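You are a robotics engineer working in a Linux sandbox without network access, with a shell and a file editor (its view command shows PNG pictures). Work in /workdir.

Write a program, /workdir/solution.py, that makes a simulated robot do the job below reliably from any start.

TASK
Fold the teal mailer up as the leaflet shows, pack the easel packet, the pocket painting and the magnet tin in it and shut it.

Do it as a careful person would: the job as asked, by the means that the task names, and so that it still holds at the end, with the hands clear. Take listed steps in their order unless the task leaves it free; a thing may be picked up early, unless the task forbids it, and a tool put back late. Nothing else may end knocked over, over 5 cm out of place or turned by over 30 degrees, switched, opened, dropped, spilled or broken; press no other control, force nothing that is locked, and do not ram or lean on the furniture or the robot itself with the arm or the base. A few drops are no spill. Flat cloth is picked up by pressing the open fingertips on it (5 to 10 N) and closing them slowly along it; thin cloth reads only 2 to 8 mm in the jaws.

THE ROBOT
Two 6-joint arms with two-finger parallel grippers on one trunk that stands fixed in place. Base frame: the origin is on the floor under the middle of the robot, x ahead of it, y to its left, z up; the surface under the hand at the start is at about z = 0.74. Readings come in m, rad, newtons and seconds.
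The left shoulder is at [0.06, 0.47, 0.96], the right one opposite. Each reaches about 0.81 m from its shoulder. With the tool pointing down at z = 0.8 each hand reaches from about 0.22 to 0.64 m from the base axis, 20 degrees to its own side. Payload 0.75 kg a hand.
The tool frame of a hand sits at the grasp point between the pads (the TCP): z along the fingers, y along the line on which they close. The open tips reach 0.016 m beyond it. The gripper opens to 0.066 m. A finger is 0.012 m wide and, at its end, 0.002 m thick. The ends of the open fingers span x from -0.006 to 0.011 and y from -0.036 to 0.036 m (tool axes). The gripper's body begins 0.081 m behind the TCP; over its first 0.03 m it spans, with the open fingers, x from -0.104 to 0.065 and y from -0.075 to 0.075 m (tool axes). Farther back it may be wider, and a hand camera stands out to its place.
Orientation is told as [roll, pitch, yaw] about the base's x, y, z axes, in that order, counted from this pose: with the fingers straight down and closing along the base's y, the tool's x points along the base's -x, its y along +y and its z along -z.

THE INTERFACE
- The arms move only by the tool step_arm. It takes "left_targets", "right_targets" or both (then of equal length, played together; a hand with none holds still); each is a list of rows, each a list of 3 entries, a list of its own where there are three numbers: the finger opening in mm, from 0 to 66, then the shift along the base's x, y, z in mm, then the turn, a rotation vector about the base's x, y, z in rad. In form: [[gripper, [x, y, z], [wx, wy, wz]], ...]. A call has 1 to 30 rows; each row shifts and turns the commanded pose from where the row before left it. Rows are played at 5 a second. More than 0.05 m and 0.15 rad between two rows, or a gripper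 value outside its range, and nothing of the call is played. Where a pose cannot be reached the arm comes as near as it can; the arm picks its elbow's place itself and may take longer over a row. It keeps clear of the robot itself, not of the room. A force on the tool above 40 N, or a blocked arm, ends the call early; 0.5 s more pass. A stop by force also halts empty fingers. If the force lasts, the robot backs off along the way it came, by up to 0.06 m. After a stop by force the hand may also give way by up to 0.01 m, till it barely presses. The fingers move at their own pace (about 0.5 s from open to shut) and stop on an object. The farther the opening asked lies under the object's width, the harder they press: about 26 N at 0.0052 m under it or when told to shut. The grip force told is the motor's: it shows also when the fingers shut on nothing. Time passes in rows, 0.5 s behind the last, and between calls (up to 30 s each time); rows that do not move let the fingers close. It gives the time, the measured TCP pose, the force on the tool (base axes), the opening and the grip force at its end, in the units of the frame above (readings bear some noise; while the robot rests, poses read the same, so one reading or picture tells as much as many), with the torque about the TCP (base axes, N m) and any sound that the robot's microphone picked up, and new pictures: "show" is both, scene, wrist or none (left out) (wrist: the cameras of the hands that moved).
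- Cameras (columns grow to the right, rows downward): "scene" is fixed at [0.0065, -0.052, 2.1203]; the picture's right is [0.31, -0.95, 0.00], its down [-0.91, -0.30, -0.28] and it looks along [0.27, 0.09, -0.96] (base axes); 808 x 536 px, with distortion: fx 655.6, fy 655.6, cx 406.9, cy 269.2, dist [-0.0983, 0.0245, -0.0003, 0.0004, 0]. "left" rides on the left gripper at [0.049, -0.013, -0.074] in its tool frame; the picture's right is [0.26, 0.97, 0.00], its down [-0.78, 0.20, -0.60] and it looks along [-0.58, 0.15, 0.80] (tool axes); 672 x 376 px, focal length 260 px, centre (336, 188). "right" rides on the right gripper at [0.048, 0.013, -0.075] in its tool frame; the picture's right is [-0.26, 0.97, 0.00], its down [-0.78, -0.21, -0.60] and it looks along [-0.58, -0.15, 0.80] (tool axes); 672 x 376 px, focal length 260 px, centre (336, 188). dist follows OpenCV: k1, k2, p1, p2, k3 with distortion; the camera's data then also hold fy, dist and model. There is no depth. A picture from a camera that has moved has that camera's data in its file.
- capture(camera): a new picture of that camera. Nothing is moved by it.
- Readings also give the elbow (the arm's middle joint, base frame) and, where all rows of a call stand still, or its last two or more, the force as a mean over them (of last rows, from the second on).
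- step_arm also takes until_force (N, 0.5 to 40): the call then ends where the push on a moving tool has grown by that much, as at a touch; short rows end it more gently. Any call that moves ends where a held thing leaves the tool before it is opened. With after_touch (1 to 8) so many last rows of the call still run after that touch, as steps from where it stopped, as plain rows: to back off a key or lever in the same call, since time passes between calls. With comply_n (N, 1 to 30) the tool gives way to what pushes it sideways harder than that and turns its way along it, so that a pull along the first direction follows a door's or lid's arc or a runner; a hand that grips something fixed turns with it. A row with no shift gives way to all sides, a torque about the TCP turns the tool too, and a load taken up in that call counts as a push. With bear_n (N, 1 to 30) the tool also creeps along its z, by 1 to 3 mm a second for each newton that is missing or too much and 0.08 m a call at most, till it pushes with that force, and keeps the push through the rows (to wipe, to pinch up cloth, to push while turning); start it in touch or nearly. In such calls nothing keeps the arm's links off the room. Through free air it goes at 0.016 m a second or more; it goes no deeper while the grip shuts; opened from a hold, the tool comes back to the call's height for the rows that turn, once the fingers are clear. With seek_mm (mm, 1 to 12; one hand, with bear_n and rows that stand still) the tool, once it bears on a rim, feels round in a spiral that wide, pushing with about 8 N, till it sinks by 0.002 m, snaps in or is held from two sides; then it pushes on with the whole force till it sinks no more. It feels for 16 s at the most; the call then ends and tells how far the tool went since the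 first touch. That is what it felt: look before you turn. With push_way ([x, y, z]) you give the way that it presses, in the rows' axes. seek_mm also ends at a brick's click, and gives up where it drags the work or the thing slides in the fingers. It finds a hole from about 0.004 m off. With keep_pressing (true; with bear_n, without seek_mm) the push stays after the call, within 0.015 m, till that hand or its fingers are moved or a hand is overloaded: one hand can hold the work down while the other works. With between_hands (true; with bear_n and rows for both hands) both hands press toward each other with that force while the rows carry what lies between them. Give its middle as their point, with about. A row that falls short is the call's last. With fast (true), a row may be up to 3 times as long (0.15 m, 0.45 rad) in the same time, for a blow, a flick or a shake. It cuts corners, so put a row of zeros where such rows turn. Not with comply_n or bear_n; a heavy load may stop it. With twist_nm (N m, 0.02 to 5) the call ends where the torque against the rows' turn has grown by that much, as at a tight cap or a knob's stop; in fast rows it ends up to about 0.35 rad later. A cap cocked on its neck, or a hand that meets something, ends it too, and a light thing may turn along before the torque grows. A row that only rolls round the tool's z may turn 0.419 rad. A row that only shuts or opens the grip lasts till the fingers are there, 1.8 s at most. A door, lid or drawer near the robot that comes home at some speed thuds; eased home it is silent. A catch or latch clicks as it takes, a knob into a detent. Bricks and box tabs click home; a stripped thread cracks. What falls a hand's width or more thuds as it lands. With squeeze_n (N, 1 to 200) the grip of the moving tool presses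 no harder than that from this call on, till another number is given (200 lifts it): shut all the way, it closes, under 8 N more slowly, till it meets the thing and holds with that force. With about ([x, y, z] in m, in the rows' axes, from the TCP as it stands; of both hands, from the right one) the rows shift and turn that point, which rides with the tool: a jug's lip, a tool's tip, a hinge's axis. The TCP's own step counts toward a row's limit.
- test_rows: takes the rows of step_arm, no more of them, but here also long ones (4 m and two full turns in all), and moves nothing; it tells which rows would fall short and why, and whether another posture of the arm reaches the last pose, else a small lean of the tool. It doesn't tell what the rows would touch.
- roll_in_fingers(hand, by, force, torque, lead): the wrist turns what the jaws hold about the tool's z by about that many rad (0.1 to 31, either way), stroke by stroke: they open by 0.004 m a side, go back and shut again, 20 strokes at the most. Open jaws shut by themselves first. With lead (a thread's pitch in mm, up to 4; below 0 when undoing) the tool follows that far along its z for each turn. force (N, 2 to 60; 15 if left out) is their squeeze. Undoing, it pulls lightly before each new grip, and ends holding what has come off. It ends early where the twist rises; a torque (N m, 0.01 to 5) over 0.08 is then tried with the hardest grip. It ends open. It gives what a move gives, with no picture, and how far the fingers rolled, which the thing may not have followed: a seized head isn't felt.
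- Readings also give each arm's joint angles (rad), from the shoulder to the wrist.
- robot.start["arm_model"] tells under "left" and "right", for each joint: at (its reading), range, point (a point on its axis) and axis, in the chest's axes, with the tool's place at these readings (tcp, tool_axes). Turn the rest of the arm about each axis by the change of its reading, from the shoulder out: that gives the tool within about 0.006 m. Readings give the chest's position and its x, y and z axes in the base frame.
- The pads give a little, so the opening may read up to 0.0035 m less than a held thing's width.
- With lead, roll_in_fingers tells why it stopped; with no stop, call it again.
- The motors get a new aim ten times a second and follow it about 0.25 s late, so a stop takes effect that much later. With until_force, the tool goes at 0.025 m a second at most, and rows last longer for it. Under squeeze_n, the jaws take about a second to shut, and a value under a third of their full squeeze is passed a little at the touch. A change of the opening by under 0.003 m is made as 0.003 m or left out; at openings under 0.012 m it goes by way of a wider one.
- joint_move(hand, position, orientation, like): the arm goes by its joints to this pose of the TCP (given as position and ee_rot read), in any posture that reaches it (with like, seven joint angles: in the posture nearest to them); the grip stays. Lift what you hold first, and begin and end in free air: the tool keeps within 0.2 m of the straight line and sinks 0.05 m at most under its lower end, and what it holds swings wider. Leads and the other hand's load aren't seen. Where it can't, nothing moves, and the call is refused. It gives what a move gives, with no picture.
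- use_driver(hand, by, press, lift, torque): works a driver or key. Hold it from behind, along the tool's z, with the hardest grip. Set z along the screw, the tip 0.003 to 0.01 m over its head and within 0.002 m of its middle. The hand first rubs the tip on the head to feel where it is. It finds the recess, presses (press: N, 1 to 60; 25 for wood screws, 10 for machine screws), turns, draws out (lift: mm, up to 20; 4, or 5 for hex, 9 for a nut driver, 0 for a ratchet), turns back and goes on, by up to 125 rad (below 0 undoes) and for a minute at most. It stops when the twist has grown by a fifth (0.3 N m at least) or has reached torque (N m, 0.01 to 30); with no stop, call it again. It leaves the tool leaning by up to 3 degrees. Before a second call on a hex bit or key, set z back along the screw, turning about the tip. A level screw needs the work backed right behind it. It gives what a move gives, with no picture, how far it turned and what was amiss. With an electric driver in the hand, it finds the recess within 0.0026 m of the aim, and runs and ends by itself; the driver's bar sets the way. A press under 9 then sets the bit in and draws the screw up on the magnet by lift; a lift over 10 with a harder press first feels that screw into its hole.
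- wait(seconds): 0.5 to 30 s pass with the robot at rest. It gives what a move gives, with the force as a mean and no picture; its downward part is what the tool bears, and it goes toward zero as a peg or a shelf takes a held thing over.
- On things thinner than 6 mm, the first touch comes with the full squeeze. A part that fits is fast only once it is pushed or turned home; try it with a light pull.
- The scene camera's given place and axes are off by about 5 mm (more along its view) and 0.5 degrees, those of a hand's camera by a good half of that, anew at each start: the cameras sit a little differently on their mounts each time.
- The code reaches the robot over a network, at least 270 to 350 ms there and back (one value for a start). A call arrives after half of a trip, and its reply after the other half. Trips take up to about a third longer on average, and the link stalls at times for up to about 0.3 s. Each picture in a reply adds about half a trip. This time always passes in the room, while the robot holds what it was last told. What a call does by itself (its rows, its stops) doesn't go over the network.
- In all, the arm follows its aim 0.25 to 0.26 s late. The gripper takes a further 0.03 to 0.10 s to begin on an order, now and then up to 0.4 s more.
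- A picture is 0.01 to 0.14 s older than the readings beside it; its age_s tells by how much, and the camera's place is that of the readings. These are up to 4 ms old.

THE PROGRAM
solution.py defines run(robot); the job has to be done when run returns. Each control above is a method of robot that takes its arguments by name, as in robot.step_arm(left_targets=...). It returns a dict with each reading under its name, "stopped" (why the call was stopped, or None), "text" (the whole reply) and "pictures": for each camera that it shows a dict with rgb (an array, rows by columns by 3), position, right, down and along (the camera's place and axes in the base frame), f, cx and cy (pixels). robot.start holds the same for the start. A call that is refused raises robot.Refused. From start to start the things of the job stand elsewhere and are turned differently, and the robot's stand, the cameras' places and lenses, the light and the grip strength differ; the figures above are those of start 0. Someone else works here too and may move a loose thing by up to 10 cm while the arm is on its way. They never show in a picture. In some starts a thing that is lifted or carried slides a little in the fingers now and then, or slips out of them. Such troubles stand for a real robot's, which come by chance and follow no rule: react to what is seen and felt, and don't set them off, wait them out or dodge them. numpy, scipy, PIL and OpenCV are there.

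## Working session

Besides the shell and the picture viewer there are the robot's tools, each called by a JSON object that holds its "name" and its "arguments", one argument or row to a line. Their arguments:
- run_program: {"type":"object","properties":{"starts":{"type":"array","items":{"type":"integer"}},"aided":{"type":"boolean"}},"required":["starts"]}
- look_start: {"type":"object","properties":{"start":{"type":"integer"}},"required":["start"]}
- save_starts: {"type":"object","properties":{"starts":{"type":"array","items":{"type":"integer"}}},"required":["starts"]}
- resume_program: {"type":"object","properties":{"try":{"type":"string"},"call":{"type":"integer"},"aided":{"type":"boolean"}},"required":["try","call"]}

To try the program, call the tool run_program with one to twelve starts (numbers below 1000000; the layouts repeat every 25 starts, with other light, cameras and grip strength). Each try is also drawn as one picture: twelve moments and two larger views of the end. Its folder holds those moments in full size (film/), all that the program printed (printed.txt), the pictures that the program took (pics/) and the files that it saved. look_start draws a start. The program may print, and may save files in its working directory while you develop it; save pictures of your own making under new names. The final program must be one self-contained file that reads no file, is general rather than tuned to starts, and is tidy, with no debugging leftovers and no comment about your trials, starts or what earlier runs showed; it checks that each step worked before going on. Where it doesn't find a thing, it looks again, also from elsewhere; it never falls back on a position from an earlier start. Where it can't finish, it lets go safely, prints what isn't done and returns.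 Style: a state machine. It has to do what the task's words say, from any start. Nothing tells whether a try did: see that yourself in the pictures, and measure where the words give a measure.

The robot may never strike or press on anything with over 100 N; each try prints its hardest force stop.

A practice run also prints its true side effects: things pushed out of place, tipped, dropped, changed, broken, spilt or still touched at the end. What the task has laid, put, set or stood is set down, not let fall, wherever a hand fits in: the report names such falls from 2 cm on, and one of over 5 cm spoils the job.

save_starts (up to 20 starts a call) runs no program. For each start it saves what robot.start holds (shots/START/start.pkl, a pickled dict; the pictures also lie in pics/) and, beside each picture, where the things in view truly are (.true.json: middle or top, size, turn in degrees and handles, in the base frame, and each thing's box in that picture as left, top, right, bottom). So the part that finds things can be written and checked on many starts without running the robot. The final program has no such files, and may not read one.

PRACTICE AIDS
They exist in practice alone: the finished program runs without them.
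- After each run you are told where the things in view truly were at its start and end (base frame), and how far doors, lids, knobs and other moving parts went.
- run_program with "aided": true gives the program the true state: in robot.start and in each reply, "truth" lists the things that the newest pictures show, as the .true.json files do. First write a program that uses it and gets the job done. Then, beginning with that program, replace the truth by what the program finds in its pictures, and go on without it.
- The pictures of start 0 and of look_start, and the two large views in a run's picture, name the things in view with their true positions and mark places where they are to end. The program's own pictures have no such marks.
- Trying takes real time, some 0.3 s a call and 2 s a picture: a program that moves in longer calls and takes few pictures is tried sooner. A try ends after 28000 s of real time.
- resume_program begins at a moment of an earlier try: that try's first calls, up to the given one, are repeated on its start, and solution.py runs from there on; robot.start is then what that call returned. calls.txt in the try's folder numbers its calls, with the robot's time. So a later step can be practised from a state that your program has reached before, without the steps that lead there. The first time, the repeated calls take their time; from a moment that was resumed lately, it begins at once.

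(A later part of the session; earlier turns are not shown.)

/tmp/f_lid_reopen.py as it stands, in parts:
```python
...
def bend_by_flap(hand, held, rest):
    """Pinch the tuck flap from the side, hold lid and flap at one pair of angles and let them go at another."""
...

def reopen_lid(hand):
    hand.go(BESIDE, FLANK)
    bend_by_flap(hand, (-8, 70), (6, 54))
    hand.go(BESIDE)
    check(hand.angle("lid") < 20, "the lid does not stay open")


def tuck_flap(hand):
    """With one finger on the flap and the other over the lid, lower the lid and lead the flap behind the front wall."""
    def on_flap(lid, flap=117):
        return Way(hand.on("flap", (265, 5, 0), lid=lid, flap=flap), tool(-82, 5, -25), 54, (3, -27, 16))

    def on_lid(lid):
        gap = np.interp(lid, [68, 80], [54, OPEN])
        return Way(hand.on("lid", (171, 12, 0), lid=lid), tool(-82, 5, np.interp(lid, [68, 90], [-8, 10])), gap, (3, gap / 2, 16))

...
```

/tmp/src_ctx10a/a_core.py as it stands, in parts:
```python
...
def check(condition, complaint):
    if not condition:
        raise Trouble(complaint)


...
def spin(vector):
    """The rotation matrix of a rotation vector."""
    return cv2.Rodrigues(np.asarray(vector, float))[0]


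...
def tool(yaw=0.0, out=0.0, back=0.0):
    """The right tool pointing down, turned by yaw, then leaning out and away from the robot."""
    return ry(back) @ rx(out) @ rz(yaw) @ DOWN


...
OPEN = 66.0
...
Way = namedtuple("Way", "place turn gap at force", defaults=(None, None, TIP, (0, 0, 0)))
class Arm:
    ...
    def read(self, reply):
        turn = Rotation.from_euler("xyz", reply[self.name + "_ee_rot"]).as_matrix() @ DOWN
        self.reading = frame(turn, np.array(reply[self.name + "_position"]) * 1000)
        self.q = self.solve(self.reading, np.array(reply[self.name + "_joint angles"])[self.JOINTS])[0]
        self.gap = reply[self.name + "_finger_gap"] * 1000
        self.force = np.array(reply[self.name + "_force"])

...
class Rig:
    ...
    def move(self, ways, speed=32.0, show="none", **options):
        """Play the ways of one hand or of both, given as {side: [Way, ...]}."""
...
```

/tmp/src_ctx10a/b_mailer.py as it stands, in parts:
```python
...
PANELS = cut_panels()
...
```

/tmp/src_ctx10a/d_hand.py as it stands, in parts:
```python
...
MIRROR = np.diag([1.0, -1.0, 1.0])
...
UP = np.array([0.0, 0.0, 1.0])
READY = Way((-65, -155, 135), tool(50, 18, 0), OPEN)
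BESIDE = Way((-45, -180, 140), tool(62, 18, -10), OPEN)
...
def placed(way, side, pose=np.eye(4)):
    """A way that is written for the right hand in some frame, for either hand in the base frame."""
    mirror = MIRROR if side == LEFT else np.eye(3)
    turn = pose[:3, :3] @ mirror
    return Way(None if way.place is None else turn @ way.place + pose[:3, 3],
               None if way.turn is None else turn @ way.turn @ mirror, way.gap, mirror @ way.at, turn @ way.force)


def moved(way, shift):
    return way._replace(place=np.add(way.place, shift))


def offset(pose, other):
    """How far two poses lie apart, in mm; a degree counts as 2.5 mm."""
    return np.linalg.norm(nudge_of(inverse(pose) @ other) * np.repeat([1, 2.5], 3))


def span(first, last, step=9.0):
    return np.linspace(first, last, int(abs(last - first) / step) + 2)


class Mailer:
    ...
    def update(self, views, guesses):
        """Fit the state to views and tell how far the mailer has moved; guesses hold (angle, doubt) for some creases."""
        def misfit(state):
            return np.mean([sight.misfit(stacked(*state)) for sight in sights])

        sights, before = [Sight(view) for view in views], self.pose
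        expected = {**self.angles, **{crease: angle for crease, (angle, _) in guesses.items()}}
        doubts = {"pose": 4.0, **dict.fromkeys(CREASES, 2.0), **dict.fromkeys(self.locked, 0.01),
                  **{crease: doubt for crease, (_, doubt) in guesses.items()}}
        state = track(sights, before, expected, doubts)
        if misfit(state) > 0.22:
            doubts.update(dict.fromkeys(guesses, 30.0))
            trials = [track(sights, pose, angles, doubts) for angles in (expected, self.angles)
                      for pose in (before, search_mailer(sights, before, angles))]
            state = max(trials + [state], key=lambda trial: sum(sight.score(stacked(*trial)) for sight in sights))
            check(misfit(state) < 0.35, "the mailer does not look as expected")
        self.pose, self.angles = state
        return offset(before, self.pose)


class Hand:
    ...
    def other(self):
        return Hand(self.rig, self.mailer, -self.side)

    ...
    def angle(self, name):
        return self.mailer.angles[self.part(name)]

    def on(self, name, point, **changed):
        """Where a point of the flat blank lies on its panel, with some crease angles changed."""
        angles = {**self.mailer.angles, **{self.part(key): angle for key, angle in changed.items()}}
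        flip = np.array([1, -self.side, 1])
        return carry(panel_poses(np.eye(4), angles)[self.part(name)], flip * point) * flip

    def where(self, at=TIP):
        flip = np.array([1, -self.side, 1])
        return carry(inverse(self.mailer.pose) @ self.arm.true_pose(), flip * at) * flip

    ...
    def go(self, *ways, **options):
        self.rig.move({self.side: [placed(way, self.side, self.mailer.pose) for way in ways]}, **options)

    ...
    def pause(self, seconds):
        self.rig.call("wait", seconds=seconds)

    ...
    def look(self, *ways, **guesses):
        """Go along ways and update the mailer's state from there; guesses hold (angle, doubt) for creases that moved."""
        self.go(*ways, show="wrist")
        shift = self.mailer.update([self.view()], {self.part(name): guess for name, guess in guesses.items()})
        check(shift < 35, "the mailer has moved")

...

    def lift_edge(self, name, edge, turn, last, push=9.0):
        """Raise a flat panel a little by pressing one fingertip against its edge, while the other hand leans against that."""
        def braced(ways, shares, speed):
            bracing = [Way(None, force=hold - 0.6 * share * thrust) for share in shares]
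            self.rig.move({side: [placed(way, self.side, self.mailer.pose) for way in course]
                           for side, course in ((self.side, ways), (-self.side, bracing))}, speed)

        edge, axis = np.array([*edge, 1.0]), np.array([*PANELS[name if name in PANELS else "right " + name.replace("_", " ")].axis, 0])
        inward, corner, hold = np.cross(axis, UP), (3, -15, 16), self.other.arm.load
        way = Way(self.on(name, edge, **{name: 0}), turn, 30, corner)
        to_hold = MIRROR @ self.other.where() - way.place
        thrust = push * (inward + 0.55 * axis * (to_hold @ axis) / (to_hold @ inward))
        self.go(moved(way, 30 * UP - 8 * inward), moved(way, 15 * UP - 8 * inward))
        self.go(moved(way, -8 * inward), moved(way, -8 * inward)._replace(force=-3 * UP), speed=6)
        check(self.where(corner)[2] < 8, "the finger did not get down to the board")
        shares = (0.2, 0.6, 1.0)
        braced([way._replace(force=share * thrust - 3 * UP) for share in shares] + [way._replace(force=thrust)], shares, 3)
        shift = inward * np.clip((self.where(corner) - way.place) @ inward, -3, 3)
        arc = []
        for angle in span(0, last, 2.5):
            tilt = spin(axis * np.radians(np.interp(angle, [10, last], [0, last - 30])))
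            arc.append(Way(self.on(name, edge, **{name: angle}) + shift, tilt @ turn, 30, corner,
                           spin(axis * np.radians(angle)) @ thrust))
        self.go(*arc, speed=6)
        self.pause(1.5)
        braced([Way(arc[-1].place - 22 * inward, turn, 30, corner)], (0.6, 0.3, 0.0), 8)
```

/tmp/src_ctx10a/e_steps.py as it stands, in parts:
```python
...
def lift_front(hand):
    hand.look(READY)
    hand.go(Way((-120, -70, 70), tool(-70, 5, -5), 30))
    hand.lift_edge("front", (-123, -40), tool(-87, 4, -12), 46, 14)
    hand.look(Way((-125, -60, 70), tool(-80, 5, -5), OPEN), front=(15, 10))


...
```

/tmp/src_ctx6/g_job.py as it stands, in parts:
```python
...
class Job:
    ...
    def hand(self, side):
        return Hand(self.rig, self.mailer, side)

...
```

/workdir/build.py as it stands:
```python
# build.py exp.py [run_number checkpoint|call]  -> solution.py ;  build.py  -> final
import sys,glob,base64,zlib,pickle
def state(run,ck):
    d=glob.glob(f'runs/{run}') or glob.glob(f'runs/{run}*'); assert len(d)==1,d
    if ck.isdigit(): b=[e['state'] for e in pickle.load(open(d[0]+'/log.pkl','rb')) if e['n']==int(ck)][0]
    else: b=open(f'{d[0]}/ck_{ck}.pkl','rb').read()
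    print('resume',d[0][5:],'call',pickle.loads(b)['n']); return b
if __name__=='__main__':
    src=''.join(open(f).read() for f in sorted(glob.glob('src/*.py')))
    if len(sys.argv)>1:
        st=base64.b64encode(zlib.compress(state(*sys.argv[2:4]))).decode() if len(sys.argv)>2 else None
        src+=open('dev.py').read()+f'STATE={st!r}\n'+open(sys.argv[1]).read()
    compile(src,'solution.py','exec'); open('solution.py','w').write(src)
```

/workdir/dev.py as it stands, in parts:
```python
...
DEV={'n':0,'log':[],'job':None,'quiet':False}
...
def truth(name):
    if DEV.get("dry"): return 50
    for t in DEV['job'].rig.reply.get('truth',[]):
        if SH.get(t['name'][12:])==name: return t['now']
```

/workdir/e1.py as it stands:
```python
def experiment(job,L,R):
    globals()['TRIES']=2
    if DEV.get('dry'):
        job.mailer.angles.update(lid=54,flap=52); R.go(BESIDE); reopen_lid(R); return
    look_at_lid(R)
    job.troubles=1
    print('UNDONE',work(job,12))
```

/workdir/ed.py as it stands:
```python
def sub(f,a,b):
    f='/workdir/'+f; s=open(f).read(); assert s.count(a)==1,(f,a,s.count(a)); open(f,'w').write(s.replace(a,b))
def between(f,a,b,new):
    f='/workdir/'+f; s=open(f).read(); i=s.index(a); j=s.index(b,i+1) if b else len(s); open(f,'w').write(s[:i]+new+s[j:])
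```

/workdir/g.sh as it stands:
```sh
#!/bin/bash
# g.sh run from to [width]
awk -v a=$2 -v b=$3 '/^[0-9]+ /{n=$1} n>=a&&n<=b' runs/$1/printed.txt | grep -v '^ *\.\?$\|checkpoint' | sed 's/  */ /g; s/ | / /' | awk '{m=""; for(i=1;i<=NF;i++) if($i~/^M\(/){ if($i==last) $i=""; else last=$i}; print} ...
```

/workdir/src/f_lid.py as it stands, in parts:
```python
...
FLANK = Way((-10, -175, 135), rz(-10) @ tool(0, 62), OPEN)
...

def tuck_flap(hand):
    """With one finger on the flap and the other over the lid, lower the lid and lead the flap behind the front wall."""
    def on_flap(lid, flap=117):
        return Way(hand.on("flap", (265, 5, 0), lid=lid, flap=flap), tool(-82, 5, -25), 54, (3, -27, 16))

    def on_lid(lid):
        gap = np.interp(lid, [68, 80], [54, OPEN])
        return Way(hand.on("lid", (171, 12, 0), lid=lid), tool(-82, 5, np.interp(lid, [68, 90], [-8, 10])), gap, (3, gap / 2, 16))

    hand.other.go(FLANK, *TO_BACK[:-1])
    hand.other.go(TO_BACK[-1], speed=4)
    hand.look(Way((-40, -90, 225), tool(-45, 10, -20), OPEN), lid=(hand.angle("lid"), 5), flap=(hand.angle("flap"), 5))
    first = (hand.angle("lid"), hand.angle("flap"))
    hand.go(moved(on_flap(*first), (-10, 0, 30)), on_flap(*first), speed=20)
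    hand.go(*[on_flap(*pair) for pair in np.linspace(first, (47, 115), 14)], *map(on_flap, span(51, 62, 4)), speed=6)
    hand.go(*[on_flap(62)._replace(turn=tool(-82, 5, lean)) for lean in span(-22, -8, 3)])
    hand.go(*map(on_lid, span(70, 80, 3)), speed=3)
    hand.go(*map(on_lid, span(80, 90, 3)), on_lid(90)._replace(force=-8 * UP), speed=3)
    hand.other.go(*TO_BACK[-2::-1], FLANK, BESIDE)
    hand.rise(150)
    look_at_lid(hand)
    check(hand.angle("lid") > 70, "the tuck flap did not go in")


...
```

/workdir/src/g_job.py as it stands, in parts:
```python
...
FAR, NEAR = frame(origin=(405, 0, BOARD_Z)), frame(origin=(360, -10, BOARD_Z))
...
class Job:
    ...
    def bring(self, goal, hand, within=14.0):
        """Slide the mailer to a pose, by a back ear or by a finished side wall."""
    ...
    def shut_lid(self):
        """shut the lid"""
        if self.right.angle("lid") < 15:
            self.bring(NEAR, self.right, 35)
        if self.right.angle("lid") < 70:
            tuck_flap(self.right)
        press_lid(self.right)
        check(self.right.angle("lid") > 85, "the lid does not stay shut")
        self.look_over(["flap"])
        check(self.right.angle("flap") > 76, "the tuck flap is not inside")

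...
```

{"name": "resume_program", "arguments": {
  "try": "058_start25",
  "call": 410,
  "aided": true
}}

```text
start 25: the program ran to its end; ended at 1213 s after 24 calls; force stops 0; side effects: none; picture: runs/061_start25/film.png
truly, at the start (base frame, m): teal mailer middle [0.282, 0.1, 0.75], turned -90.0 degrees; easel packet middle [0.411, -0.252, 0.757], turned 24.0 degrees; teal mailer inside top [0.286, 0.1, 0.752], turned -90.0 degrees; pocket painting middle [0.386, 0.446, 0.757], turned -135.0 degrees; magnet tin middle [0.514, 0.294, 0.757], turned -47.0 degrees; teal mailer right back ear middle [0.369, -0.009, 0.75], turned to 0.0 degrees (shut 90.0, open 0.0); teal mailer right wall top middle [0.282, -0.061, 0.75], turned to -0.0 degrees (shut 90.0, open 0.0); teal mailer right outer wall middle [0.282, -0.023, 0.75], turned to 0.0 degrees (shut 90.0, open 0.0); teal mailer right inner wall middle [0.282, -0.098, 0.75], turned to -0.0 degrees (shut 90.0, open 0.0); teal mailer right lid wing middle [0.457, -0.003, 0.75], turned to 0.0 degrees (shut 90.0, open 0.0); teal mailer back wall middle [0.371, 0.099, 0.75], turned to -0.0 degrees (shut 90.0, open 0.0); packing board middle [0.362, 0.099, 0.744], turned -90.0 degrees; teal mailer right front ear middle [0.195, -0.009, 0.75], turned to -0.0 degrees (shut 90.0, open 0.0); teal mailer left inner wall middle [0.283, 0.298, 0.75], turned to -0.0 degrees (shut 90.0, open 0.0); teal mailer lid middle [0.458, 0.099, 0.75], turned to -0.0 degrees (shut 90.0, open 0.0); teal mailer left back ear middle [0.37, 0.208, 0.75], turned to 0.0 degrees (shut 90.0, open 0.0)
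truly, at the end (base frame, m): teal mailer middle [0.387, -0.018, 0.75], turned -80.0 degrees; easel packet middle [0.392, -0.017, 0.792], turned -80.0 degrees; pocket painting middle [0.388, -0.012, 0.776], turned 9.0 degrees; teal mailer left lid wing middle [0.369, 0.058, 0.828], turned to 89.5 degrees (shut 90.0, open 0.0); teal mailer left wall top middle [0.372, 0.066, 0.819], turned to 93.6 degrees (shut 90.0, open 0.0); teal mailer right lid wing middle [0.397, -0.095, 0.828], turned to 88.5 degrees (shut 90.0, open 0.0); teal mailer right wall top middle [0.403, -0.101, 0.82], turned to 86.7 degrees (shut 90.0, open 0.0); teal mailer left outer wall middle [0.372, 0.07, 0.785], turned to 89.6 degrees (shut 90.0, open 0.0); teal mailer right outer wall middle [0.403, -0.105, 0.785], turned to 89.6 degrees (shut 90.0, open 0.0); teal mailer left inner wall middle [0.373, 0.063, 0.785], turned to 85.8 degrees (shut 90.0, open 0.0); packing board middle [0.364, 0.099, 0.744], turned -90.0 degrees; teal mailer tuck flap middle [0.325, -0.029, 0.871], turned to 50.2 degrees (shut 90.0, open 0.0); teal mailer lid middle [0.397, -0.016, 0.85], turned to 54.0 degrees (shut 90.0, open 0.0); teal mailer front wall middle [0.335, -0.027, 0.785], turned to 90.9 degrees (shut 90.0, open 0.0); teal mailer back wall middle [0.44, -0.008, 0.785], turned to 91.1 degrees (shut 90.0, open 0.0); mailer leaflet middle [0.703, 0.022, 0.873], turned -90.0 degrees
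truly, parts that move: teal mailer right back ear turns from 90 (shut) to 0 (open) degrees: 0 at the start, 0 to 0 on the way, 0 at the end; teal mailer right wall top turns from 90 (shut) to 0 (open) degrees: -0 at the start, -0 to 86.7 on the way, 86.7 at the end; teal mailer right outer wall turns from 90 (shut) to 0 (open) degrees: 0 at the start, 0 to 89.6 on the way, 89.6 at the end; teal mailer right inner wall turns from 90 (shut) to 0 (open) degrees: -0 at the start, -0 to 92.6 on the way, 92.6 at the end; teal mailer right lid wing turns from 90 (shut) to 0 (open) degrees: 0 at the start, 0 to 89.1 on the way, 88.5 at the end; teal mailer back wall turns from 90 (shut) to 0 (open) degrees: -0 at the start, -0 to 91.1 on the way, 91.1 at the end; teal mailer right front ear turns from 90 (shut) to 0 (open) degrees: -0 at the start, -0 to -0 on the way, -0 at the end; teal mailer left inner wall turns from 90 (shut) to 0 (open) degrees: -0 at the start, -0 to 85.8 on the way, 85.8 at the end
                                                                                                                                                                                                                                                                                                                                                                                                                                                                                                                                                                                                                                                                                                                                                                                                                                                                                                                                                                                                                                                                                                                                                                                                                                                                                                                                                                                                                                        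                                                                                                                                                                                                                                                                                                                                                                                                                                                                                                                                                                                                                                                                                                                                                                                                                                                                                                                                                                                                                                                                                                                                                          .
```

```bash
cd /workdir; ./g.sh 061_start25 420 470 160
```

```text
420 look_over l(-60,173,203) e(0,-2,3) F(-2,2,-2) g66.0 r(-61,-173,200) e(-1,2,0) F(-4,-2,-1) g66.0 M(382,-16)y4 
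 see (385,-18)y4 Lid=55 LW=101[90] LT=90[94] 
-- shut_lid
421 tuck_flap l(77,47,31) e(-1,-1,3) F(-6,4,2) g0.0 
422 l(56,48,30) e(4,0,2) F(-5,3,2) g0.0 M(381,-16)y5 
423 r(-39,-90,223) e(1,0,-2) F(-3,-4,-1) g66.0 
 see (383,-19)y5 Lid=56[53] T=55 LW=101[90] LT=90[94] 
424 r(-46,10,127) e(-2,2,-2) F(0,2,2) g54.0  T=62
425 r(-25,13,94) e(-8,4,-1) F(-3,-1,6) g54.3 M(385,-16)y7 T=95 Lid=66 B=89 
426 r(-21,15,88) e(-7,6,1) F(-6,-7,2) g54.0 M(390,-15)y9 T=86 Lid=71 
427 r(-27,12,84) e(-1,4,3) F(-5,-5,1) g63.9 M(388,-16)y10 Lid=78 T=63 B=91 
428 r(-27,11,81) e(-1,4,4) F(-4,-4,11) g63.6  Lid=86 T=52
429 l(-37,178,141) e(1,-1,2) F(0,1,-4) g66.0  T=51
430 l(-43,179,143) e(2,-1,3) F(-2,4,-1) g66.0 
431 r(-27,11,148) e(0,0,-2) F(1,1,-2) g66.0 M(387,-18)y10 Lid=54 
432 look_at_lid r(-30,-177,136) e(-2,1,-2) F(0,1,2) g66.0 
433 r(-40,-169,77) e(-2,1,-3) F(2,-1,1) g66.0 
 see (390,-20)y10 Lid=56 T=89[50] LW=101[90] LT=90[94] 
434 r(-45,-179,140) e(0,1,0) F(6,3,-1) g66.0 
Trouble in the step 'shut the lid': the tuck flap did not go in.
UNDONE ['shut the lid']
```

```bash
cd /workdir && cp /tmp/f_lid_reopen.py src/f_lid.py && cat > /tmp/p.py <<'E'
exec(open('/workdir/ed.py').read())
between('src/f_lid.py','def reopen_lid(','def tuck_flap(','''def reopen_lid(hand):
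    """Bend a half shut lid upright again, while the other hand presses on a side wall."""
    ridge = Way((-25, -84, 72), tool(0, 45), 0)
    path = [BESIDE, moved(ridge, (0, -30, 35)), moved(ridge, (0, -2, 8))]
    hand.other.look(BESIDE)
    hand.other.go(*path)
    hand.other.go(ridge, ridge._replace(force=-7 * UP), ridge._replace(force=-14 * UP), speed=4)
    hand.go(BESIDE, FLANK)
    bend_by_flap(hand, (-10, 66), (8, 54))
    hand.go(BESIDE)
    hand.other.go(ridge, *path[::-1], speed=15)
    check(hand.angle("lid") < 25, "the lid does not stay open")


''')
sub('src/g_job.py','''        if self.right.angle("lid") < 15:
            self.bring(NEAR, self.right, 35)
        if self.right.angle("lid") < 70:
''','''        if self.right.angle("lid") < 70:
            if self.right.angle("lid") > 25:
                reopen_lid(self.right)
            self.bring(NEAR, self.right, 35)
''')
E
python /tmp/p.py; python build.py e1.py 058_start25 410; python dry.py | sed "s/'//g; s/right /r/g; s/left /l/g" | cut -c1-200
```

```text
resume 058_start25 call 410
#### layout 22 (333,-18) .
411 - r[ -45. -180.  140.] ro-0.7 
412 reopen_lid l[-45. 180. 140.] ro-0.3 
413 reopen_lid l[-25.  86.  80.] ro-0.4 
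414 reopen_lid l[-25.  84.  72.] ro-0.5 
415 reopen_lid r[ -10. -175.  135.] ro-0.9 
416 bend_by_flap r[ -77. -145.  119.] ro-1.7 
417 bend_by_flap r[-70. -55. 122.] ro-1.7 
418 bend_by_flap r[-70. -55. 122.] ro-1.7 
419 bend_by_flap r[ 39. -55. 197.] ro-0.3 
420 bend_by_flap r[  4. -55. 194.] ro-0.5 
421 bend_by_flap r[  4. -55. 194.] ro-0.5 
422 bend_by_flap r[ -10. -175.  135.] ro-0.9 
423 reopen_lid r[ -45. -180.  140.] ro-0.7 
424 reopen_lid l[-45. 180. 140.] ro-0.3 
rows 196
```

{"name": "resume_program", "arguments": {
  "try": "058_start25",
  "call": 410,
  "aided": true
}}

```text
start 25: the program ran to its end; ended at 1292 s after 48 calls; force stops 0; side effects: none; picture: runs/062_start25/film.png
truly, at the start (base frame, m): teal mailer middle [0.282, 0.1, 0.75], turned -90.0 degrees; easel packet middle [0.411, -0.252, 0.757], turned 24.0 degrees; teal mailer inside top [0.286, 0.1, 0.752], turned -90.0 degrees; pocket painting middle [0.386, 0.446, 0.757], turned -135.0 degrees; magnet tin middle [0.514, 0.294, 0.757], turned -47.0 degrees; teal mailer right back ear middle [0.369, -0.009, 0.75], turned to 0.0 degrees (shut 90.0, open 0.0); teal mailer right wall top middle [0.282, -0.061, 0.75], turned to -0.0 degrees (shut 90.0, open 0.0); teal mailer right outer wall middle [0.282, -0.023, 0.75], turned to 0.0 degrees (shut 90.0, open 0.0); teal mailer right inner wall middle [0.282, -0.098, 0.75], turned to -0.0 degrees (shut 90.0, open 0.0); teal mailer right lid wing middle [0.457, -0.003, 0.75], turned to 0.0 degrees (shut 90.0, open 0.0); teal mailer back wall middle [0.371, 0.099, 0.75], turned to -0.0 degrees (shut 90.0, open 0.0); packing board middle [0.362, 0.099, 0.744], turned -90.0 degrees; teal mailer right front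 ear middle [0.195, -0.009, 0.75], turned to -0.0 degrees (shut 90.0, open 0.0); teal mailer left inner wall middle [0.283, 0.298, 0.75], turned to -0.0 degrees (shut 90.0, open 0.0); teal mailer lid middle [0.458, 0.099, 0.75], turned to -0.0 degrees (shut 90.0, open 0.0); teal mailer left back ear middle [0.37, 0.208, 0.75], turned to 0.0 degrees (shut 90.0, open 0.0)
truly, at the end (base frame, m): teal mailer right wall top middle [0.39, -0.102, 0.82], turned to 86.8 degrees (shut 90.0, open 0.0); teal mailer left wall top middle [0.372, 0.067, 0.819], turned to 93.6 degrees (shut 90.0, open 0.0); teal mailer right lid wing middle [0.391, -0.094, 0.792], turned to 89.2 degrees (shut 90.0, open 0.0); teal mailer right outer wall middle [0.39, -0.106, 0.785], turned to 89.6 degrees (shut 90.0, open 0.0); teal mailer left lid wing middle [0.375, 0.06, 0.792], turned to 89.6 degrees (shut 90.0, open 0.0); teal mailer left outer wall middle [0.372, 0.071, 0.785], turned to 89.6 degrees (shut 90.0, open 0.0); teal mailer right inner wall middle [0.389, -0.098, 0.786], turned to 92.6 degrees (shut 90.0, open 0.0); teal mailer left inner wall middle [0.373, 0.064, 0.785], turned to 85.8 degrees (shut 90.0, open 0.0); packing board middle [0.364, 0.099, 0.744], turned -90.0 degrees; teal mailer lid middle [0.381, -0.017, 0.817], turned to 91.5 degrees (shut 90.0, open 0.0); teal mailer front wall middle [0.327, -0.023, 0.785], turned to 89.3 degrees (shut 90.0, open 0.0); teal mailer tuck flap middle [0.33, -0.023, 0.784], turned to 88.2 degrees (shut 90.0, open 0.0); teal mailer back wall middle [0.434, -0.012, 0.785], turned to 91.1 degrees (shut 90.0, open 0.0); mailer leaflet middle [0.703, 0.022, 0.873], turned -90.0 degrees
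truly, parts that move: teal mailer right back ear turns from 90 (shut) to 0 (open) degrees: 0 at the start, 0 to 0 on the way, 0 at the end; teal mailer right wall top turns from 90 (shut) to 0 (open) degrees: -0 at the start, -0 to 86.8 on the way, 86.8 at the end; teal mailer right outer wall turns from 90 (shut) to 0 (open) degrees: 0 at the start, 0 to 89.6 on the way, 89.6 at the end; teal mailer right inner wall turns from 90 (shut) to 0 (open) degrees: -0 at the start, -0 to 92.6 on the way, 92.6 at the end; teal mailer right lid wing turns from 90 (shut) to 0 (open) degrees: 0 at the start, 0 to 89.2 on the way, 89.2 at the end; teal mailer back wall turns from 90 (shut) to 0 (open) degrees: -0 at the start, -0 to 91.1 on the way, 91.1 at the end; teal mailer right front ear turns from 90 (shut) to 0 (open) degrees: -0 at the start, -0 to -0 on the way, -0 at the end; teal mailer left inner wall turns from 90 (shut) to 0 (open) degrees: -0 at the start, -0 to 85.8 on the way, 85.8 at the end
                                                                                                                                                                                                                                                                                                                                                                                                                                                                                                                                                                                                                                                                                                                                                                                                                                                                                                                                                                                                                                                                                                                                                                                                                                                                                                                                                                                                                                        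                                                                                                                                                                                                                                                                                                                                                                                                                                                                                                                                                                                                                                                                                                                                                                                                                                                                                                                                                                                                                                                                                                                                                          .
```

```bash
cd /workdir; ./g.sh 062_start25 420 480 160
```

```text
420 look_over l(-60,173,202) e(0,-2,2) F(-3,3,-1) g66.0 r(-61,-173,198) e(-1,2,-2) F(-4,-3,-1) g66.0 M(382,-16)y4 
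 see (386,-18)y4 Lid=55 LW=101[90] LT=90[94] 
-- shut_lid
421 reopen_lid l(-45,180,139) e(0,0,-1) F(1,-1,2) g66.0 
 see (386,-18)y4 LW=101[90] LT=90[94] 
422 l(-24,85,80) e(1,-1,0) F(-2,3,2) g0.0 
423 l(-23,83,71) e(2,-1,-1) F(0,-1,12) g0.0  TILT1
424 r(-12,-174,132) e(-2,1,-3) F(1,1,2) g66.0 
425 bend_by_flap r(-75,-145,116) e(2,-1,-1) F(-2,-1,3) g50.1  LI=86
 see (384,-18)y4 Lid=55 T=51 LW=100[90] LT=90[94] LI=90[86] 
426 r(-70,-54,118) e(1,1,-2) F(-3,-1,2) g50.1 
427 r(-70,-53,118) e(1,2,-1) F(-4,-3,4) g1.8  Lid=56
428 r(38,-52,198) e(-2,3,1) F(-5,-2,4) g1.8 M(382,-16)y5 T=63 Lid=-6 B=88 
429 M(382,-16)y4 
430 r(3,-53,193) e(-1,2,-1) F(5,3,-3) g1.8  T=52 Lid=10
431 r(2,-53,194) e(-2,2,0) F(3,2,-2) g29.7 
432 r(-12,-172,136) e(-2,3,1) F(4,1,-3) g65.7 
 see (386,-19)y4 Lid=10 T=52 LW=101[90] LT=90[94] LI=90[86] 
433 reopen_lid r(-45,-179,140) e(0,1,0) F(5,2,-1) g65.7 
434 l(-44,181,141) e(1,1,1) F(3,-4,-2) g66.0 M(382,-15)y5 
435 tuck_flap l(78,70,37) e(-1,-3,1) F(-5,4,3) g0.0 
436 l(76,45,29) e(-2,-3,1) F(-6,4,2) g0.0 
437 l(55,48,30) e(3,0,2) F(-5,4,2) g0.0 M(381,-15)y5 
438 r(-39,-89,223) e(1,1,-2) F(-4,-4,-2) g65.7  B=90
 see (385,-18)y6 Lid=11 T=51 LW=101[90] LT=90[94] 
439 r(27,10,204) e(0,1,-1) F(1,1,2) g53.7  T=56
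440 r(-16,12,108) e(-2,3,1) F(-1,-1,4) g54.3 M(382,-15)y6 T=115 Lid=46 
441 r(-18,13,97) e(-2,4,2) F(0,0,5) g54.6  Lid=54
442 r(-16,15,94) e(-2,6,7) F(-6,-8,5) g54.3  Lid=60
443 r(-25,14,86) e(1,6,5) F(-4,-4,4) g63.6 M(382,-16)y6 Lid=73 T=103 
444 r(-27,12,77) e(-1,5,-1) F(0,1,7) g63.3 M(381,-17)y6 Lid=91 T=88 F=89 
445 l(-36,178,142) e(2,-1,3) F(0,2,-3) g66.0 
446 l(-44,179,139) e(1,-1,-1) F(-3,3,0) g66.0 
447 r(-26,11,148) e(2,-1,-2) F(0,0,-2) g66.0 
448 look_at_lid r(-29,-174,136) e(-2,3,-2) F(1,0,2) g66.0 
449 r(-39,-169,77) e(-1,1,-3) F(1,-1,2) g66.0 
 see (384,-19)y6 Lid=91 LW=101[90] LT=90[94] LI=90[86] 
450 r(-46,-178,142) e(-1,2,2) F(5,2,-1) g66.0 
451 press_lid r(-41,-3,121) e(-1,2,0) F(-4,-6,0) g66.0 
452 r(-43,-2,70) e(-3,3,-1) F(0,-1,16) g66.0 
453 
454 r(-42,-1,121) e(-2,4,0) F(0,1,-3) g66.0 
455 look_at_lid r(-24,-171,108) e(-1,1,-1) F(1,0,2) g66.0 
456 r(-39,-169,79) e(-1,1,-1) F(0,0,2) g66.0 
 see (384,-19)y6 Lid=90 LW=101[90] LT=90[94] LI=90[86] 
457 r(-45,-177,141) e(0,3,1) F(5,2,-1) g66.0 
458 look_over l(-59,173,203) e(1,-2,3) F(0,-1,-2) g66.0 r(-59,-174,201) e(1,1,1) F(-4,-4,-2) g66.0 
 see (384,-19)y6 T=87 LW=101[90] LT=90[94] LI=90[86] 
UNDONE []
```

```bash
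cd /workdir; cat > e1.py <<'E'
def lift_x(self, edge=(-123,-40), turn=tool(-87,4,-12), last=46, push=14, aim=0.55, step=2.5, split=0, tilt_from=10, tilt=16, down=3, name='front'):
        def braced(ways, shares, speed):
            bracing = [Way(None, force=hold - 0.6 * share * thrust) for share in shares]
            self.rig.move({side: [placed(way, self.side, self.mailer.pose) for way in course]
                           for side, course in ((self.side, ways), (-self.side, bracing))}, speed)
        DEV['quiet']=True
        self.look(READY)
        self.go(Way((-120, -70, 70), tool(-70, 5, -5), 30))
        edge, axis = np.array([*edge, 1.0]), np.array([*PANELS[name].axis, 0])
        inward, corner, hold = np.cross(axis, UP), (3, -15, 16), self.other.arm.load
        way = Way(self.on(name, edge, **{name: 0}), turn, 30, corner)
        to_hold = MIRROR @ self.other.where() - way.place
        thrust = push * (inward + aim * axis * (to_hold @ axis) / (to_hold @ inward))
        self.go(moved(way, 30 * UP - 8 * inward), moved(way, 15 * UP - 8 * inward))
        self.go(moved(way, -8 * inward), moved(way, -8 * inward)._replace(force=-down * UP), speed=6)
        shares = (0.2, 0.6, 1.0)
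        DEV['quiet']=False
        braced([way._replace(force=share * thrust - down * UP) for share in shares] + [way._replace(force=thrust)], shares, 3)
        print('corner',self.where(corner))
        shift = inward * np.clip((self.where(corner) - way.place) @ inward, -3, 3)
        arc = []
        for angle in span(0, last, step):
            tl = spin(axis * np.radians(np.interp(angle, [tilt_from, last], [0, tilt])))
            arc.append(Way(self.on(name, edge, **{name: angle}) + shift, tl @ turn, 30, corner, spin(axis * np.radians(angle)) @ thrust))
        for i in range(0,len(arc),split or 99):
            self.go(*arc[i:i+(split or 99)], speed=2.4*step)
            c=self.where(corner); print('corner',c,'angle',round(np.degrees(np.arctan2(c[2]-1.45,-54-c[0])),1),'F',truth('F'))
            if self.arm.gap<30.6: break
        self.pause(1.5)
        DEV['quiet']=True
        braced([Way(arc[-1].place - 22 * inward, turn, 30, corner)], (0.6, 0.3, 0.0), 8)
        self.look(Way((-125, -60, 70), tool(-80, 5, -5), OPEN), front=(15, 10))
        return self.angle('front')>7
def experiment(job,L,R):
    for v in (dict(split=2),dict(push=21),dict(turn=tool(-87,4,-2),tilt=12),dict(step=5)):
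        print('VARIANT',{k:x for k,x in v.items() if k!='turn'},'turn' in v)
        if lift_x(R,**v): break
E
python build.py e1.py 058_start34 134
```

```text
resume 058_start34 call 134
```

{"name": "resume_program", "arguments": {
  "try": "058_start34",
  "call": 134,
  "aided": true
}}

```text
start 34: the program ran to its end; ended at 475 s after 38 calls; force stops 0; side effects: order box is still touched; picture: runs/063_start34/film.png
truly, at the start (base frame, m): teal mailer middle [0.279, 0.106, 0.75], turned -89.0 degrees; easel packet middle [0.433, -0.111, 0.757], turned -84.0 degrees; teal mailer inside top [0.283, 0.106, 0.752], turned -89.0 degrees; pocket painting middle [0.429, 0.32, 0.757], turned 92.0 degrees; magnet tin middle [0.28, 0.385, 0.757], turned -56.0 degrees; teal mailer right back ear middle [0.369, 0.0, 0.75], turned to 0.0 degrees (shut 90.0, open 0.0); teal mailer right outer wall middle [0.282, -0.017, 0.75], turned to -0.0 degrees (shut 90.0, open 0.0); teal mailer right wall top middle [0.283, -0.054, 0.75], turned to -0.0 degrees (shut 90.0, open 0.0); teal mailer right inner wall middle [0.284, -0.092, 0.75], turned to 0.0 degrees (shut 90.0, open 0.0); teal mailer right lid wing middle [0.457, 0.008, 0.75], turned to 0.0 degrees (shut 90.0, open 0.0); teal mailer back wall middle [0.368, 0.109, 0.75], turned to -0.0 degrees (shut 90.0, open 0.0); packing board middle [0.359, 0.108, 0.744], turned -89.0 degrees; teal mailer left inner wall middle [0.274, 0.304, 0.75], turned to 0.0 degrees (shut 90.0, open 0.0); teal mailer left wall top middle [0.275, 0.267, 0.75], turned to 0.0 degrees (shut 90.0, open 0.0); teal mailer right front ear middle [0.195, -0.005, 0.75], turned to -0.0 degrees (shut 90.0, open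 0.0); teal mailer lid middle [0.454, 0.111, 0.75], turned to -0.0 degrees (shut 90.0, open 0.0)
truly, at the end (base frame, m): teal mailer middle [0.422, -0.009, 0.75], turned -82.0 degrees; easel packet middle [0.523, -0.224, 0.757], turned -86.0 degrees; pocket painting middle [0.429, 0.32, 0.757], turned 92.0 degrees; magnet tin middle [0.281, 0.385, 0.757], turned -56.0 degrees; teal mailer front wall middle [0.338, -0.021, 0.764], turned to 23.6 degrees (shut 90.0, open 0.0); teal mailer left outer wall middle [0.404, 0.113, 0.751], turned to 0.1 degrees (shut 90.0, open 0.0); teal mailer right front ear middle [0.355, -0.129, 0.764], turned to 0.1 degrees (shut 90.0, open 0.0); packing board middle [0.36, 0.108, 0.744], turned -89.0 degrees; teal mailer left back ear middle [0.472, 0.084, 0.79], turned to 89.5 degrees (shut 90.0, open 0.0); teal mailer left front ear middle [0.323, 0.086, 0.764], turned to 0.3 degrees (shut 90.0, open 0.0); teal mailer back wall middle [0.502, 0.003, 0.773], turned to 41.5 degrees (shut 90.0, open 0.0); teal mailer left wall top middle [0.399, 0.15, 0.751], turned to 0.1 degrees (shut 90.0, open 0.0); teal mailer right back ear middle [0.497, -0.084, 0.79], turned to 89.8 degrees (shut 90.0, open 0.0); teal mailer left inner wall middle [0.393, 0.187, 0.751], turned to 0.1 degrees (shut 90.0, open 0.0); teal mailer right outer wall middle [0.44, -0.131, 0.751], turned to 0.1 degrees (shut 90.0, open 0.0); teal mailer lid middle [0.566, 0.012, 0.831], turned to -0.2 degrees (shut 90.0, open 0.0)
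truly, parts that move: teal mailer right back ear turns from 90 (shut) to 0 (open) degrees: 0 at the start, 0 to 159.2 on the way, 89.8 at the end; teal mailer right outer wall turns from 90 (shut) to 0 (open) degrees: -0 at the start, -0 to 0.2 on the way, 0.1 at the end; teal mailer right wall top turns from 90 (shut) to 0 (open) degrees: -0 at the start, -0 to -0 on the way, 0 at the end; teal mailer right inner wall turns from 90 (shut) to 0 (open) degrees: 0 at the start, 0 to 0 on the way, 0 at the end; teal mailer right lid wing turns from 90 (shut) to 0 (open) degrees: 0 at the start, 0 to 0 on the way, 0 at the end; teal mailer back wall turns from 90 (shut) to 0 (open) degrees: -0 at the start, -0 to 87.5 on the way, 41.5 at the end; teal mailer left inner wall turns from 90 (shut) to 0 (open) degrees: 0 at the start, 0 to 0.1 on the way, 0.1 at the end; teal mailer left wall top turns from 90 (shut) to 0 (open) degrees: 0 at the start, 0 to 0.1 on the way, 0.1 at the end
                                                                                                                                                                                                                                                                                                                                                                                                                                                                                                                                                                                                                                                                                                                                                                                                                                                                                                                                                                                                                                                                                                                                                                                                                                                                                                                                                                                                                                                          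                                                                                                                                                                                                                                                                                                                                                                                                                                                                                                                                                                                                                                                                                                                                                                                                                                                                                                                                                                                                                                                                                                                                        .
```

```bash
cd /workdir; ./g.sh 063_start34 0 480 160
```

```text
VARIANT {'split': 2} False
 see (405,0)y0 LFE=-4[0] RFE=-3[0] 
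139 - l(4,31,5) e(-1,1,2) F(10,6,27) g65.8 r(-107,-35,7) e(2,4,3) F(-19,-10,6) g32.3 M(403,-4)y0 LBe=90 B=43 RBe=90 
corner [-121.4 -36.1 4. ]
140 r(-107,-35,7) e(0,4,0) F(-16,-3,-2) g32.3 
corner [-121.4 -36.2 3.9] angle 2.1 F 0.1
141 r(-107,-36,10) e(0,4,-3) F(-15,0,-4) g32.5  F=3
corner [-121.3 -36.6 7.1] angle 4.8 F 2.7
142 r(-98,-37,18) e(7,2,0) F(-4,2,-3) g30.0 M(405,-4)y0 F=0 
corner [-113.1 -38.3 15.2] angle 13.1 F 0.1
143 
 see (407,0)y1 F=2 LFE=-4[0] 
VARIANT {'push': 21} False
 see (407,0)y1 LFE=-4[0] RFE=-3[0] 
150 l(0,30,5) e(-5,-1,2) F(14,3,22) g66.0 r(-100,-37,8) e(9,3,3) F(-23,-8,7) g32.8 M(410,-6)y3 
corner [-114.3 -37.5 4.2]
151 r(-46,-58,40) e(38,-19,-10) F(-4,-5,1) g30.0 M(422,-8)y8 F=3 
corner [-61.3 -57.8 40.5] angle 79.4 F 2.7
152 M(421,-8)y8 
 see (424,-4)y9 F=3 LFE=-4[0] 
VARIANT {'tilt': 12} True
 see (424,-5)y9 LFE=-4[0] 
159 l(-16,35,5) e(-9,-1,2) F(4,8,28) g66.0 r(-106,-36,5) e(2,3,3) F(-18,-11,6) g32.0 M(422,-9)y8 F=-0 
corner [-121.1 -36.9 4.3]
160 r(-70,-44,43) e(15,-5,-5) F(-6,-5,1) g30.0  F=5
corner [-85.3 -44.9 44.9] angle 54.2 F 5.1
161 
 see (424,-5)y9 F=6 LFE=-4[0] misfit 0.16
VARIANT {'step': 5} False
 see (424,-5)y9 LFE=-4[0] 
168 l(-16,35,5) e(-9,-2,2) F(8,4,29) g65.8 r(-106,-37,7) e(3,2,3) F(-16,-9,7) g32.3 
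corner [-120.2 -37.9 3.7]
169 r(-86,-35,45) e(-1,4,-5) F(-11,-7,4) g31.2  F=47
corner [-100.8 -35.7 45.3] angle 43.2 F 47.4
170  F=49
 see (425,-5)y9 F=24 LFE=-4[0] 
```

```bash
cd /workdir && sed -i 's/for v in (dict(split=2).*/for v in (dict(step=5),dict(step=8)):/' e1.py && python build.py e1.py 058_start34 134
```

```text
resume 058_start34 call 134
```

{"name": "resume_program", "arguments": {
  "try": "058_start34",
  "call": 134,
  "aided": true
}}

```text
start 34: the program ran to its end; ended at 395 s after 9 calls; force stops 0; side effects: order box is still touched; picture: runs/064_start34/film.png
truly, at the start (base frame, m): teal mailer middle [0.279, 0.106, 0.75], turned -89.0 degrees; easel packet middle [0.433, -0.111, 0.757], turned -84.0 degrees; teal mailer inside top [0.283, 0.106, 0.752], turned -89.0 degrees; pocket painting middle [0.429, 0.32, 0.757], turned 92.0 degrees; magnet tin middle [0.28, 0.385, 0.757], turned -56.0 degrees; teal mailer right back ear middle [0.369, 0.0, 0.75], turned to 0.0 degrees (shut 90.0, open 0.0); teal mailer right outer wall middle [0.282, -0.017, 0.75], turned to -0.0 degrees (shut 90.0, open 0.0); teal mailer right wall top middle [0.283, -0.054, 0.75], turned to -0.0 degrees (shut 90.0, open 0.0); teal mailer right inner wall middle [0.284, -0.092, 0.75], turned to 0.0 degrees (shut 90.0, open 0.0); teal mailer right lid wing middle [0.457, 0.008, 0.75], turned to 0.0 degrees (shut 90.0, open 0.0); teal mailer back wall middle [0.368, 0.109, 0.75], turned to -0.0 degrees (shut 90.0, open 0.0); packing board middle [0.359, 0.108, 0.744], turned -89.0 degrees; teal mailer left inner wall middle [0.274, 0.304, 0.75], turned to 0.0 degrees (shut 90.0, open 0.0); teal mailer left wall top middle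 [0.275, 0.267, 0.75], turned to 0.0 degrees (shut 90.0, open 0.0); teal mailer right front ear middle [0.195, -0.005, 0.75], turned to -0.0 degrees (shut 90.0, open 0.0); teal mailer lid middle [0.454, 0.111, 0.75], turned to -0.0 degrees (shut 90.0, open 0.0)
truly, at the end (base frame, m): teal mailer middle [0.404, -0.004, 0.75], turned -90.0 degrees; easel packet middle [0.496, -0.227, 0.757], turned -90.0 degrees; teal mailer inside top [0.408, -0.004, 0.752], turned -90.0 degrees; pocket painting middle [0.429, 0.32, 0.757], turned 92.0 degrees; magnet tin middle [0.28, 0.385, 0.757], turned -56.0 degrees; teal mailer left back ear middle [0.466, 0.081, 0.791], turned to 89.7 degrees (shut 90.0, open 0.0); teal mailer back wall middle [0.483, -0.004, 0.774], turned to 42.8 degrees (shut 90.0, open 0.0); teal mailer left outer wall middle [0.404, 0.119, 0.751], turned to 0.1 degrees (shut 90.0, open 0.0); packing board middle [0.36, 0.108, 0.744], turned -89.0 degrees; teal mailer right front ear middle [0.318, -0.113, 0.759], turned to 0.1 degrees (shut 90.0, open 0.0); teal mailer front wall middle [0.317, -0.004, 0.759], turned to 14.5 degrees (shut 90.0, open 0.0); teal mailer left front ear middle [0.318, 0.105, 0.759], turned to 0.3 degrees (shut 90.0, open 0.0); teal mailer left wall top middle [0.404, 0.157, 0.751], turned to 0.0 degrees (shut 90.0, open 0.0); teal mailer right back ear middle [0.466, -0.089, 0.791], turned to 89.9 degrees (shut 90.0, open 0.0); teal mailer lid middle [0.547, -0.004, 0.833], turned to -0.1 degrees (shut 90.0, open 0.0); teal mailer left inner wall middle [0.404, 0.194, 0.751], turned to 0.0 degrees (shut 90.0, open 0.0)
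truly, parts that move: teal mailer right back ear turns from 90 (shut) to 0 (open) degrees: 0 at the start, 0 to 89.9 on the way, 89.9 at the end; teal mailer right outer wall turns from 90 (shut) to 0 (open) degrees: -0 at the start, -0 to -0 on the way, 0 at the end; teal mailer right wall top turns from 90 (shut) to 0 (open) degrees: -0 at the start, -0 to -0 on the way, -0 at the end; teal mailer right inner wall turns from 90 (shut) to 0 (open) degrees: 0 at the start, 0 to 0 on the way, 0 at the end; teal mailer right lid wing turns from 90 (shut) to 0 (open) degrees: 0 at the start, 0 to 0 on the way, 0 at the end; teal mailer back wall turns from 90 (shut) to 0 (open) degrees: -0 at the start, -0 to 42.8 on the way, 42.8 at the end; teal mailer left inner wall turns from 90 (shut) to 0 (open) degrees: 0 at the start, 0 to 0 on the way, 0 at the end; teal mailer left wall top turns from 90 (shut) to 0 (open) degrees: 0 at the start, 0 to 0 on the way, 0 at the end
                                                                                                                                                                                                                                                                                                                                                                                                                                                                                                                                                                                                                                                                                                                                                                                                                                                                                                                                                                                                                                                                                                                                                                                                                                                                                                                                                                                                                                                                     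                                                                                                                                                                                                                                                                                                                                                                                                                                                                                                                                                                                                                                                                                                                                                                                                                                                                                                                                                                                                                                                                                                                             .
```

```bash
cd /workdir; ./g.sh $(ls runs | tail -1) 0 480 160
```

```text
VARIANT {'step': 5} False
 see (406,0)y0 LFE=-4[0] RFE=-3[0] 
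139 - l(4,31,5) e(-1,1,2) F(8,6,28) g65.8 r(-107,-35,7) e(1,4,3) F(-19,-10,6) g32.3 M(403,-4)y0 LBe=90 B=43 RBe=90 
corner [-121.6 -36. 4.1]
140 r(-94,-36,42) e(-8,3,-8) F(-16,-8,6) g31.8 M(404,-4)y0 F=35 
corner [-108.9 -37.5 43.1] angle 37.2 F 35.0
141 
 see (407,0)y1 F=15 LFE=-4[0] 
```

```bash
cd /workdir && cat > /tmp/p.py <<'E'
exec(open('/workdir/ed.py').read())
sub('src/d_hand.py','last, push=9.0):','last, push=9.0, step=2.5):')
sub('src/d_hand.py','span(0, last, 2.5)','span(0, last, step)')
sub('src/d_hand.py','self.go(*arc, speed=6)','self.go(*arc, speed=2.4 * step)')
sub('src/e_steps.py','tool(-87, 4, -12), 46, 14)','tool(-87, 4, -12), 46, push=14, step=5)')
E
python /tmp/p.py
cat > t19.py <<'E'
import pickle,glob,sys,numpy as np
for d in sorted(sum([glob.glob(f'runs/{a}*') for a in sys.argv[1:]],[])):
    try: L=pickle.load(open(d+'/log.pkl','rb'))
    except Exception: continue
    last={}; out=[]
    for e in L:
        r=e['reply']
        for t in r.get('truth',[]):
            if t['name'] in('teal mailer','easel packet','pocket painting','magnet tin','packing board'):
                c=np.array(t['centre'])*1000
                if t['name'] in last:
                    n0,c0=last[t['name']]; dist=min(np.linalg.norm(np.array(r[s+'_position'])*1000-c) for s in('left','right'))
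                    held=any(.001<E['reply'][s+'_finger_gap']<.056 and E['reply'][s+'_gripper_force']>5 and np.linalg.norm(np.array(E['reply'][s+'_position'])*1000-c)<130 for s in('left','right') for E in L[n0-1:e['n']])
                    if np.linalg.norm(c-c0)>16 and not held: out.append(f"{t['name'][:6]} {n0}-{e['n']} t{r['time']:.0f} d{np.linalg.norm(c-c0):.0f} hand{dist:.0f}")
                last[t['name']]=(e['n'],c)
    print(d[5:],out[:4])
E
python t19.py 050 056 057 058
```

```text
050_start1 ['teal m 85-86 t231 d25 hand131']
050_start12 ['teal m 175-176 t508 d20 hand108', 'teal m 177-178 t518 d75 hand101', 'teal m 348-349 t964 d44 hand145']
050_start20 []
050_start22 []
050_start5 ['easel  19-20 t64 d58 hand66', 'easel  20-21 t65 d39 hand99']
050_start8 ['teal m 173-174 t451 d19 hand110', 'teal m 212-213 t577 d51 hand125']
056_start1 ['magnet 280-281 t757 d81 hand90']
056_start10 ['teal m 383-384 t1030 d17 hand149', 'easel  383-384 t1030 d16 hand113', 'pocket 383-384 t1030 d17 hand127', 'magnet 383-384 t1030 d16 hand142']
056_start12 []
056_start16 ['teal m 58-59 t171 d127 hand132', 'magnet 287-288 t795 d51 hand73', 'magnet 288-289 t796 d39 hand108', 'easel  401-402 t1107 d39 hand108']
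056_start24 ['easel  145-146 t398 d53 hand68']
056_start27 []
056_start29 ['teal m 52-53 t142 d66 hand131', 'teal m 393-394 t1034 d18 hand145', 'teal m 394-395 t1037 d20 hand103', 'easel  394-395 t1037 d19 hand84']
056_start3 []
056_start31 ['teal m 398-399 t1064 d28 hand147', 'easel  398-399 t1064 d26 hand109', 'pocket 398-399 t1064 d26 hand121', 'magnet 398-399 t1064 d27 hand140']
056_start33 ['magnet 309-310 t844 d47 hand59', 'magnet 310-311 t846 d21 hand76']
057_start10 ['teal m 352-353 t926 d131 hand173', 'pocket 352-353 t926 d127 hand162', 'magnet 352-353 t926 d126 hand168', 'easel  369-370 t966 d35 hand81']
057_start12 []
057_start16 ['teal m 45-46 t132 d126 hand133', 'easel  45-46 t132 d40 hand186']
057_start19 ['pocket 18-19 t60 d41 hand54', 'pocket 19-20 t61 d52 hand99']
057_start20 ['magnet 41-42 t122 d52 hand61', 'magnet 42-43 t124 d16 hand74']
057_start24 ['teal m 136-137 t361 d21 hand59', 'teal m 167-168 t431 d30 hand97', 'easel  167-168 t431 d30 hand276']
057_start29 ['teal m 52-53 t145 d66 hand133']
057_start3 ['easel  28-29 t86 d75 hand86']
057_start31 []
057_start33 []
057_start5 []
057_start7 []
058_start10 []
058_start16 ['teal m 53-54 t159 d128 hand132']
058_start19 []
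058_start20 []
058_start24 []
058_start25 []
058_start3 []
058_start34 []
058_start36 []
058_start38 []
058_start39 ['teal m 42-43 t118 d21 hand132']
058_start40 []
```

```bash
cd /workdir; ./g.sh 057_start10 349 356 170 | grep -v find; git status 2>/dev/null | head -1; grep -n "step=5\|step=2.5" src/*.py
```

```text
349 pack r(-1,-341,29) e(-1,-2,0) F(4,2,-3) g38.9 M(367,-7)y3 
350 r(-23,-261,29) e(0,0,0) F(2,2,-2) g38.9 
351 r(-28,-258,26) e(-3,-3,-4) F(0,0,2) g38.9 
352 l(-43,179,138) e(2,-1,-2) F(-1,1,0) g64.3 
 see (372,-8)y2 
353 r(-1,0,90) e(-1,0,-2) F(-4,-7,0) g38.9 M(423,111)y-20 
354 set_down r(8,-11,42) e(3,-2,2) F(-2,-1,7) g38.9 
355 r(8,-11,42) e(3,-2,2) F(-1,-1,-1) g52.8 
356 r(8,-11,91) e(0,0,-1) F(0,0,-3) g52.8 
src/d_hand.py:202:    def lift_edge(self, name, edge, turn, last, push=9.0, step=2.5):
src/e_steps.py:86:    hand.lift_edge("front", (-123, -40), tool(-87, 4, -12), 46, push=14, step=5)
```

```bash
cd /workdir && cat > /tmp/p.py <<'E'
exec(open('/workdir/ed.py').read())
sub('src/d_hand.py','check(misfit(state) < 0.35, "the mailer does not look as expected")','check(misfit(state) < (0.5 if offset(before, state[0]) < 8 else 0.35), "the mailer does not look as expected")')
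E
python /tmp/p.py; python build.py e.py; python reach.py 12 2>&1 | tail -8; cp -r src /tmp/src_ctx10b
```

```text
12 {}
```

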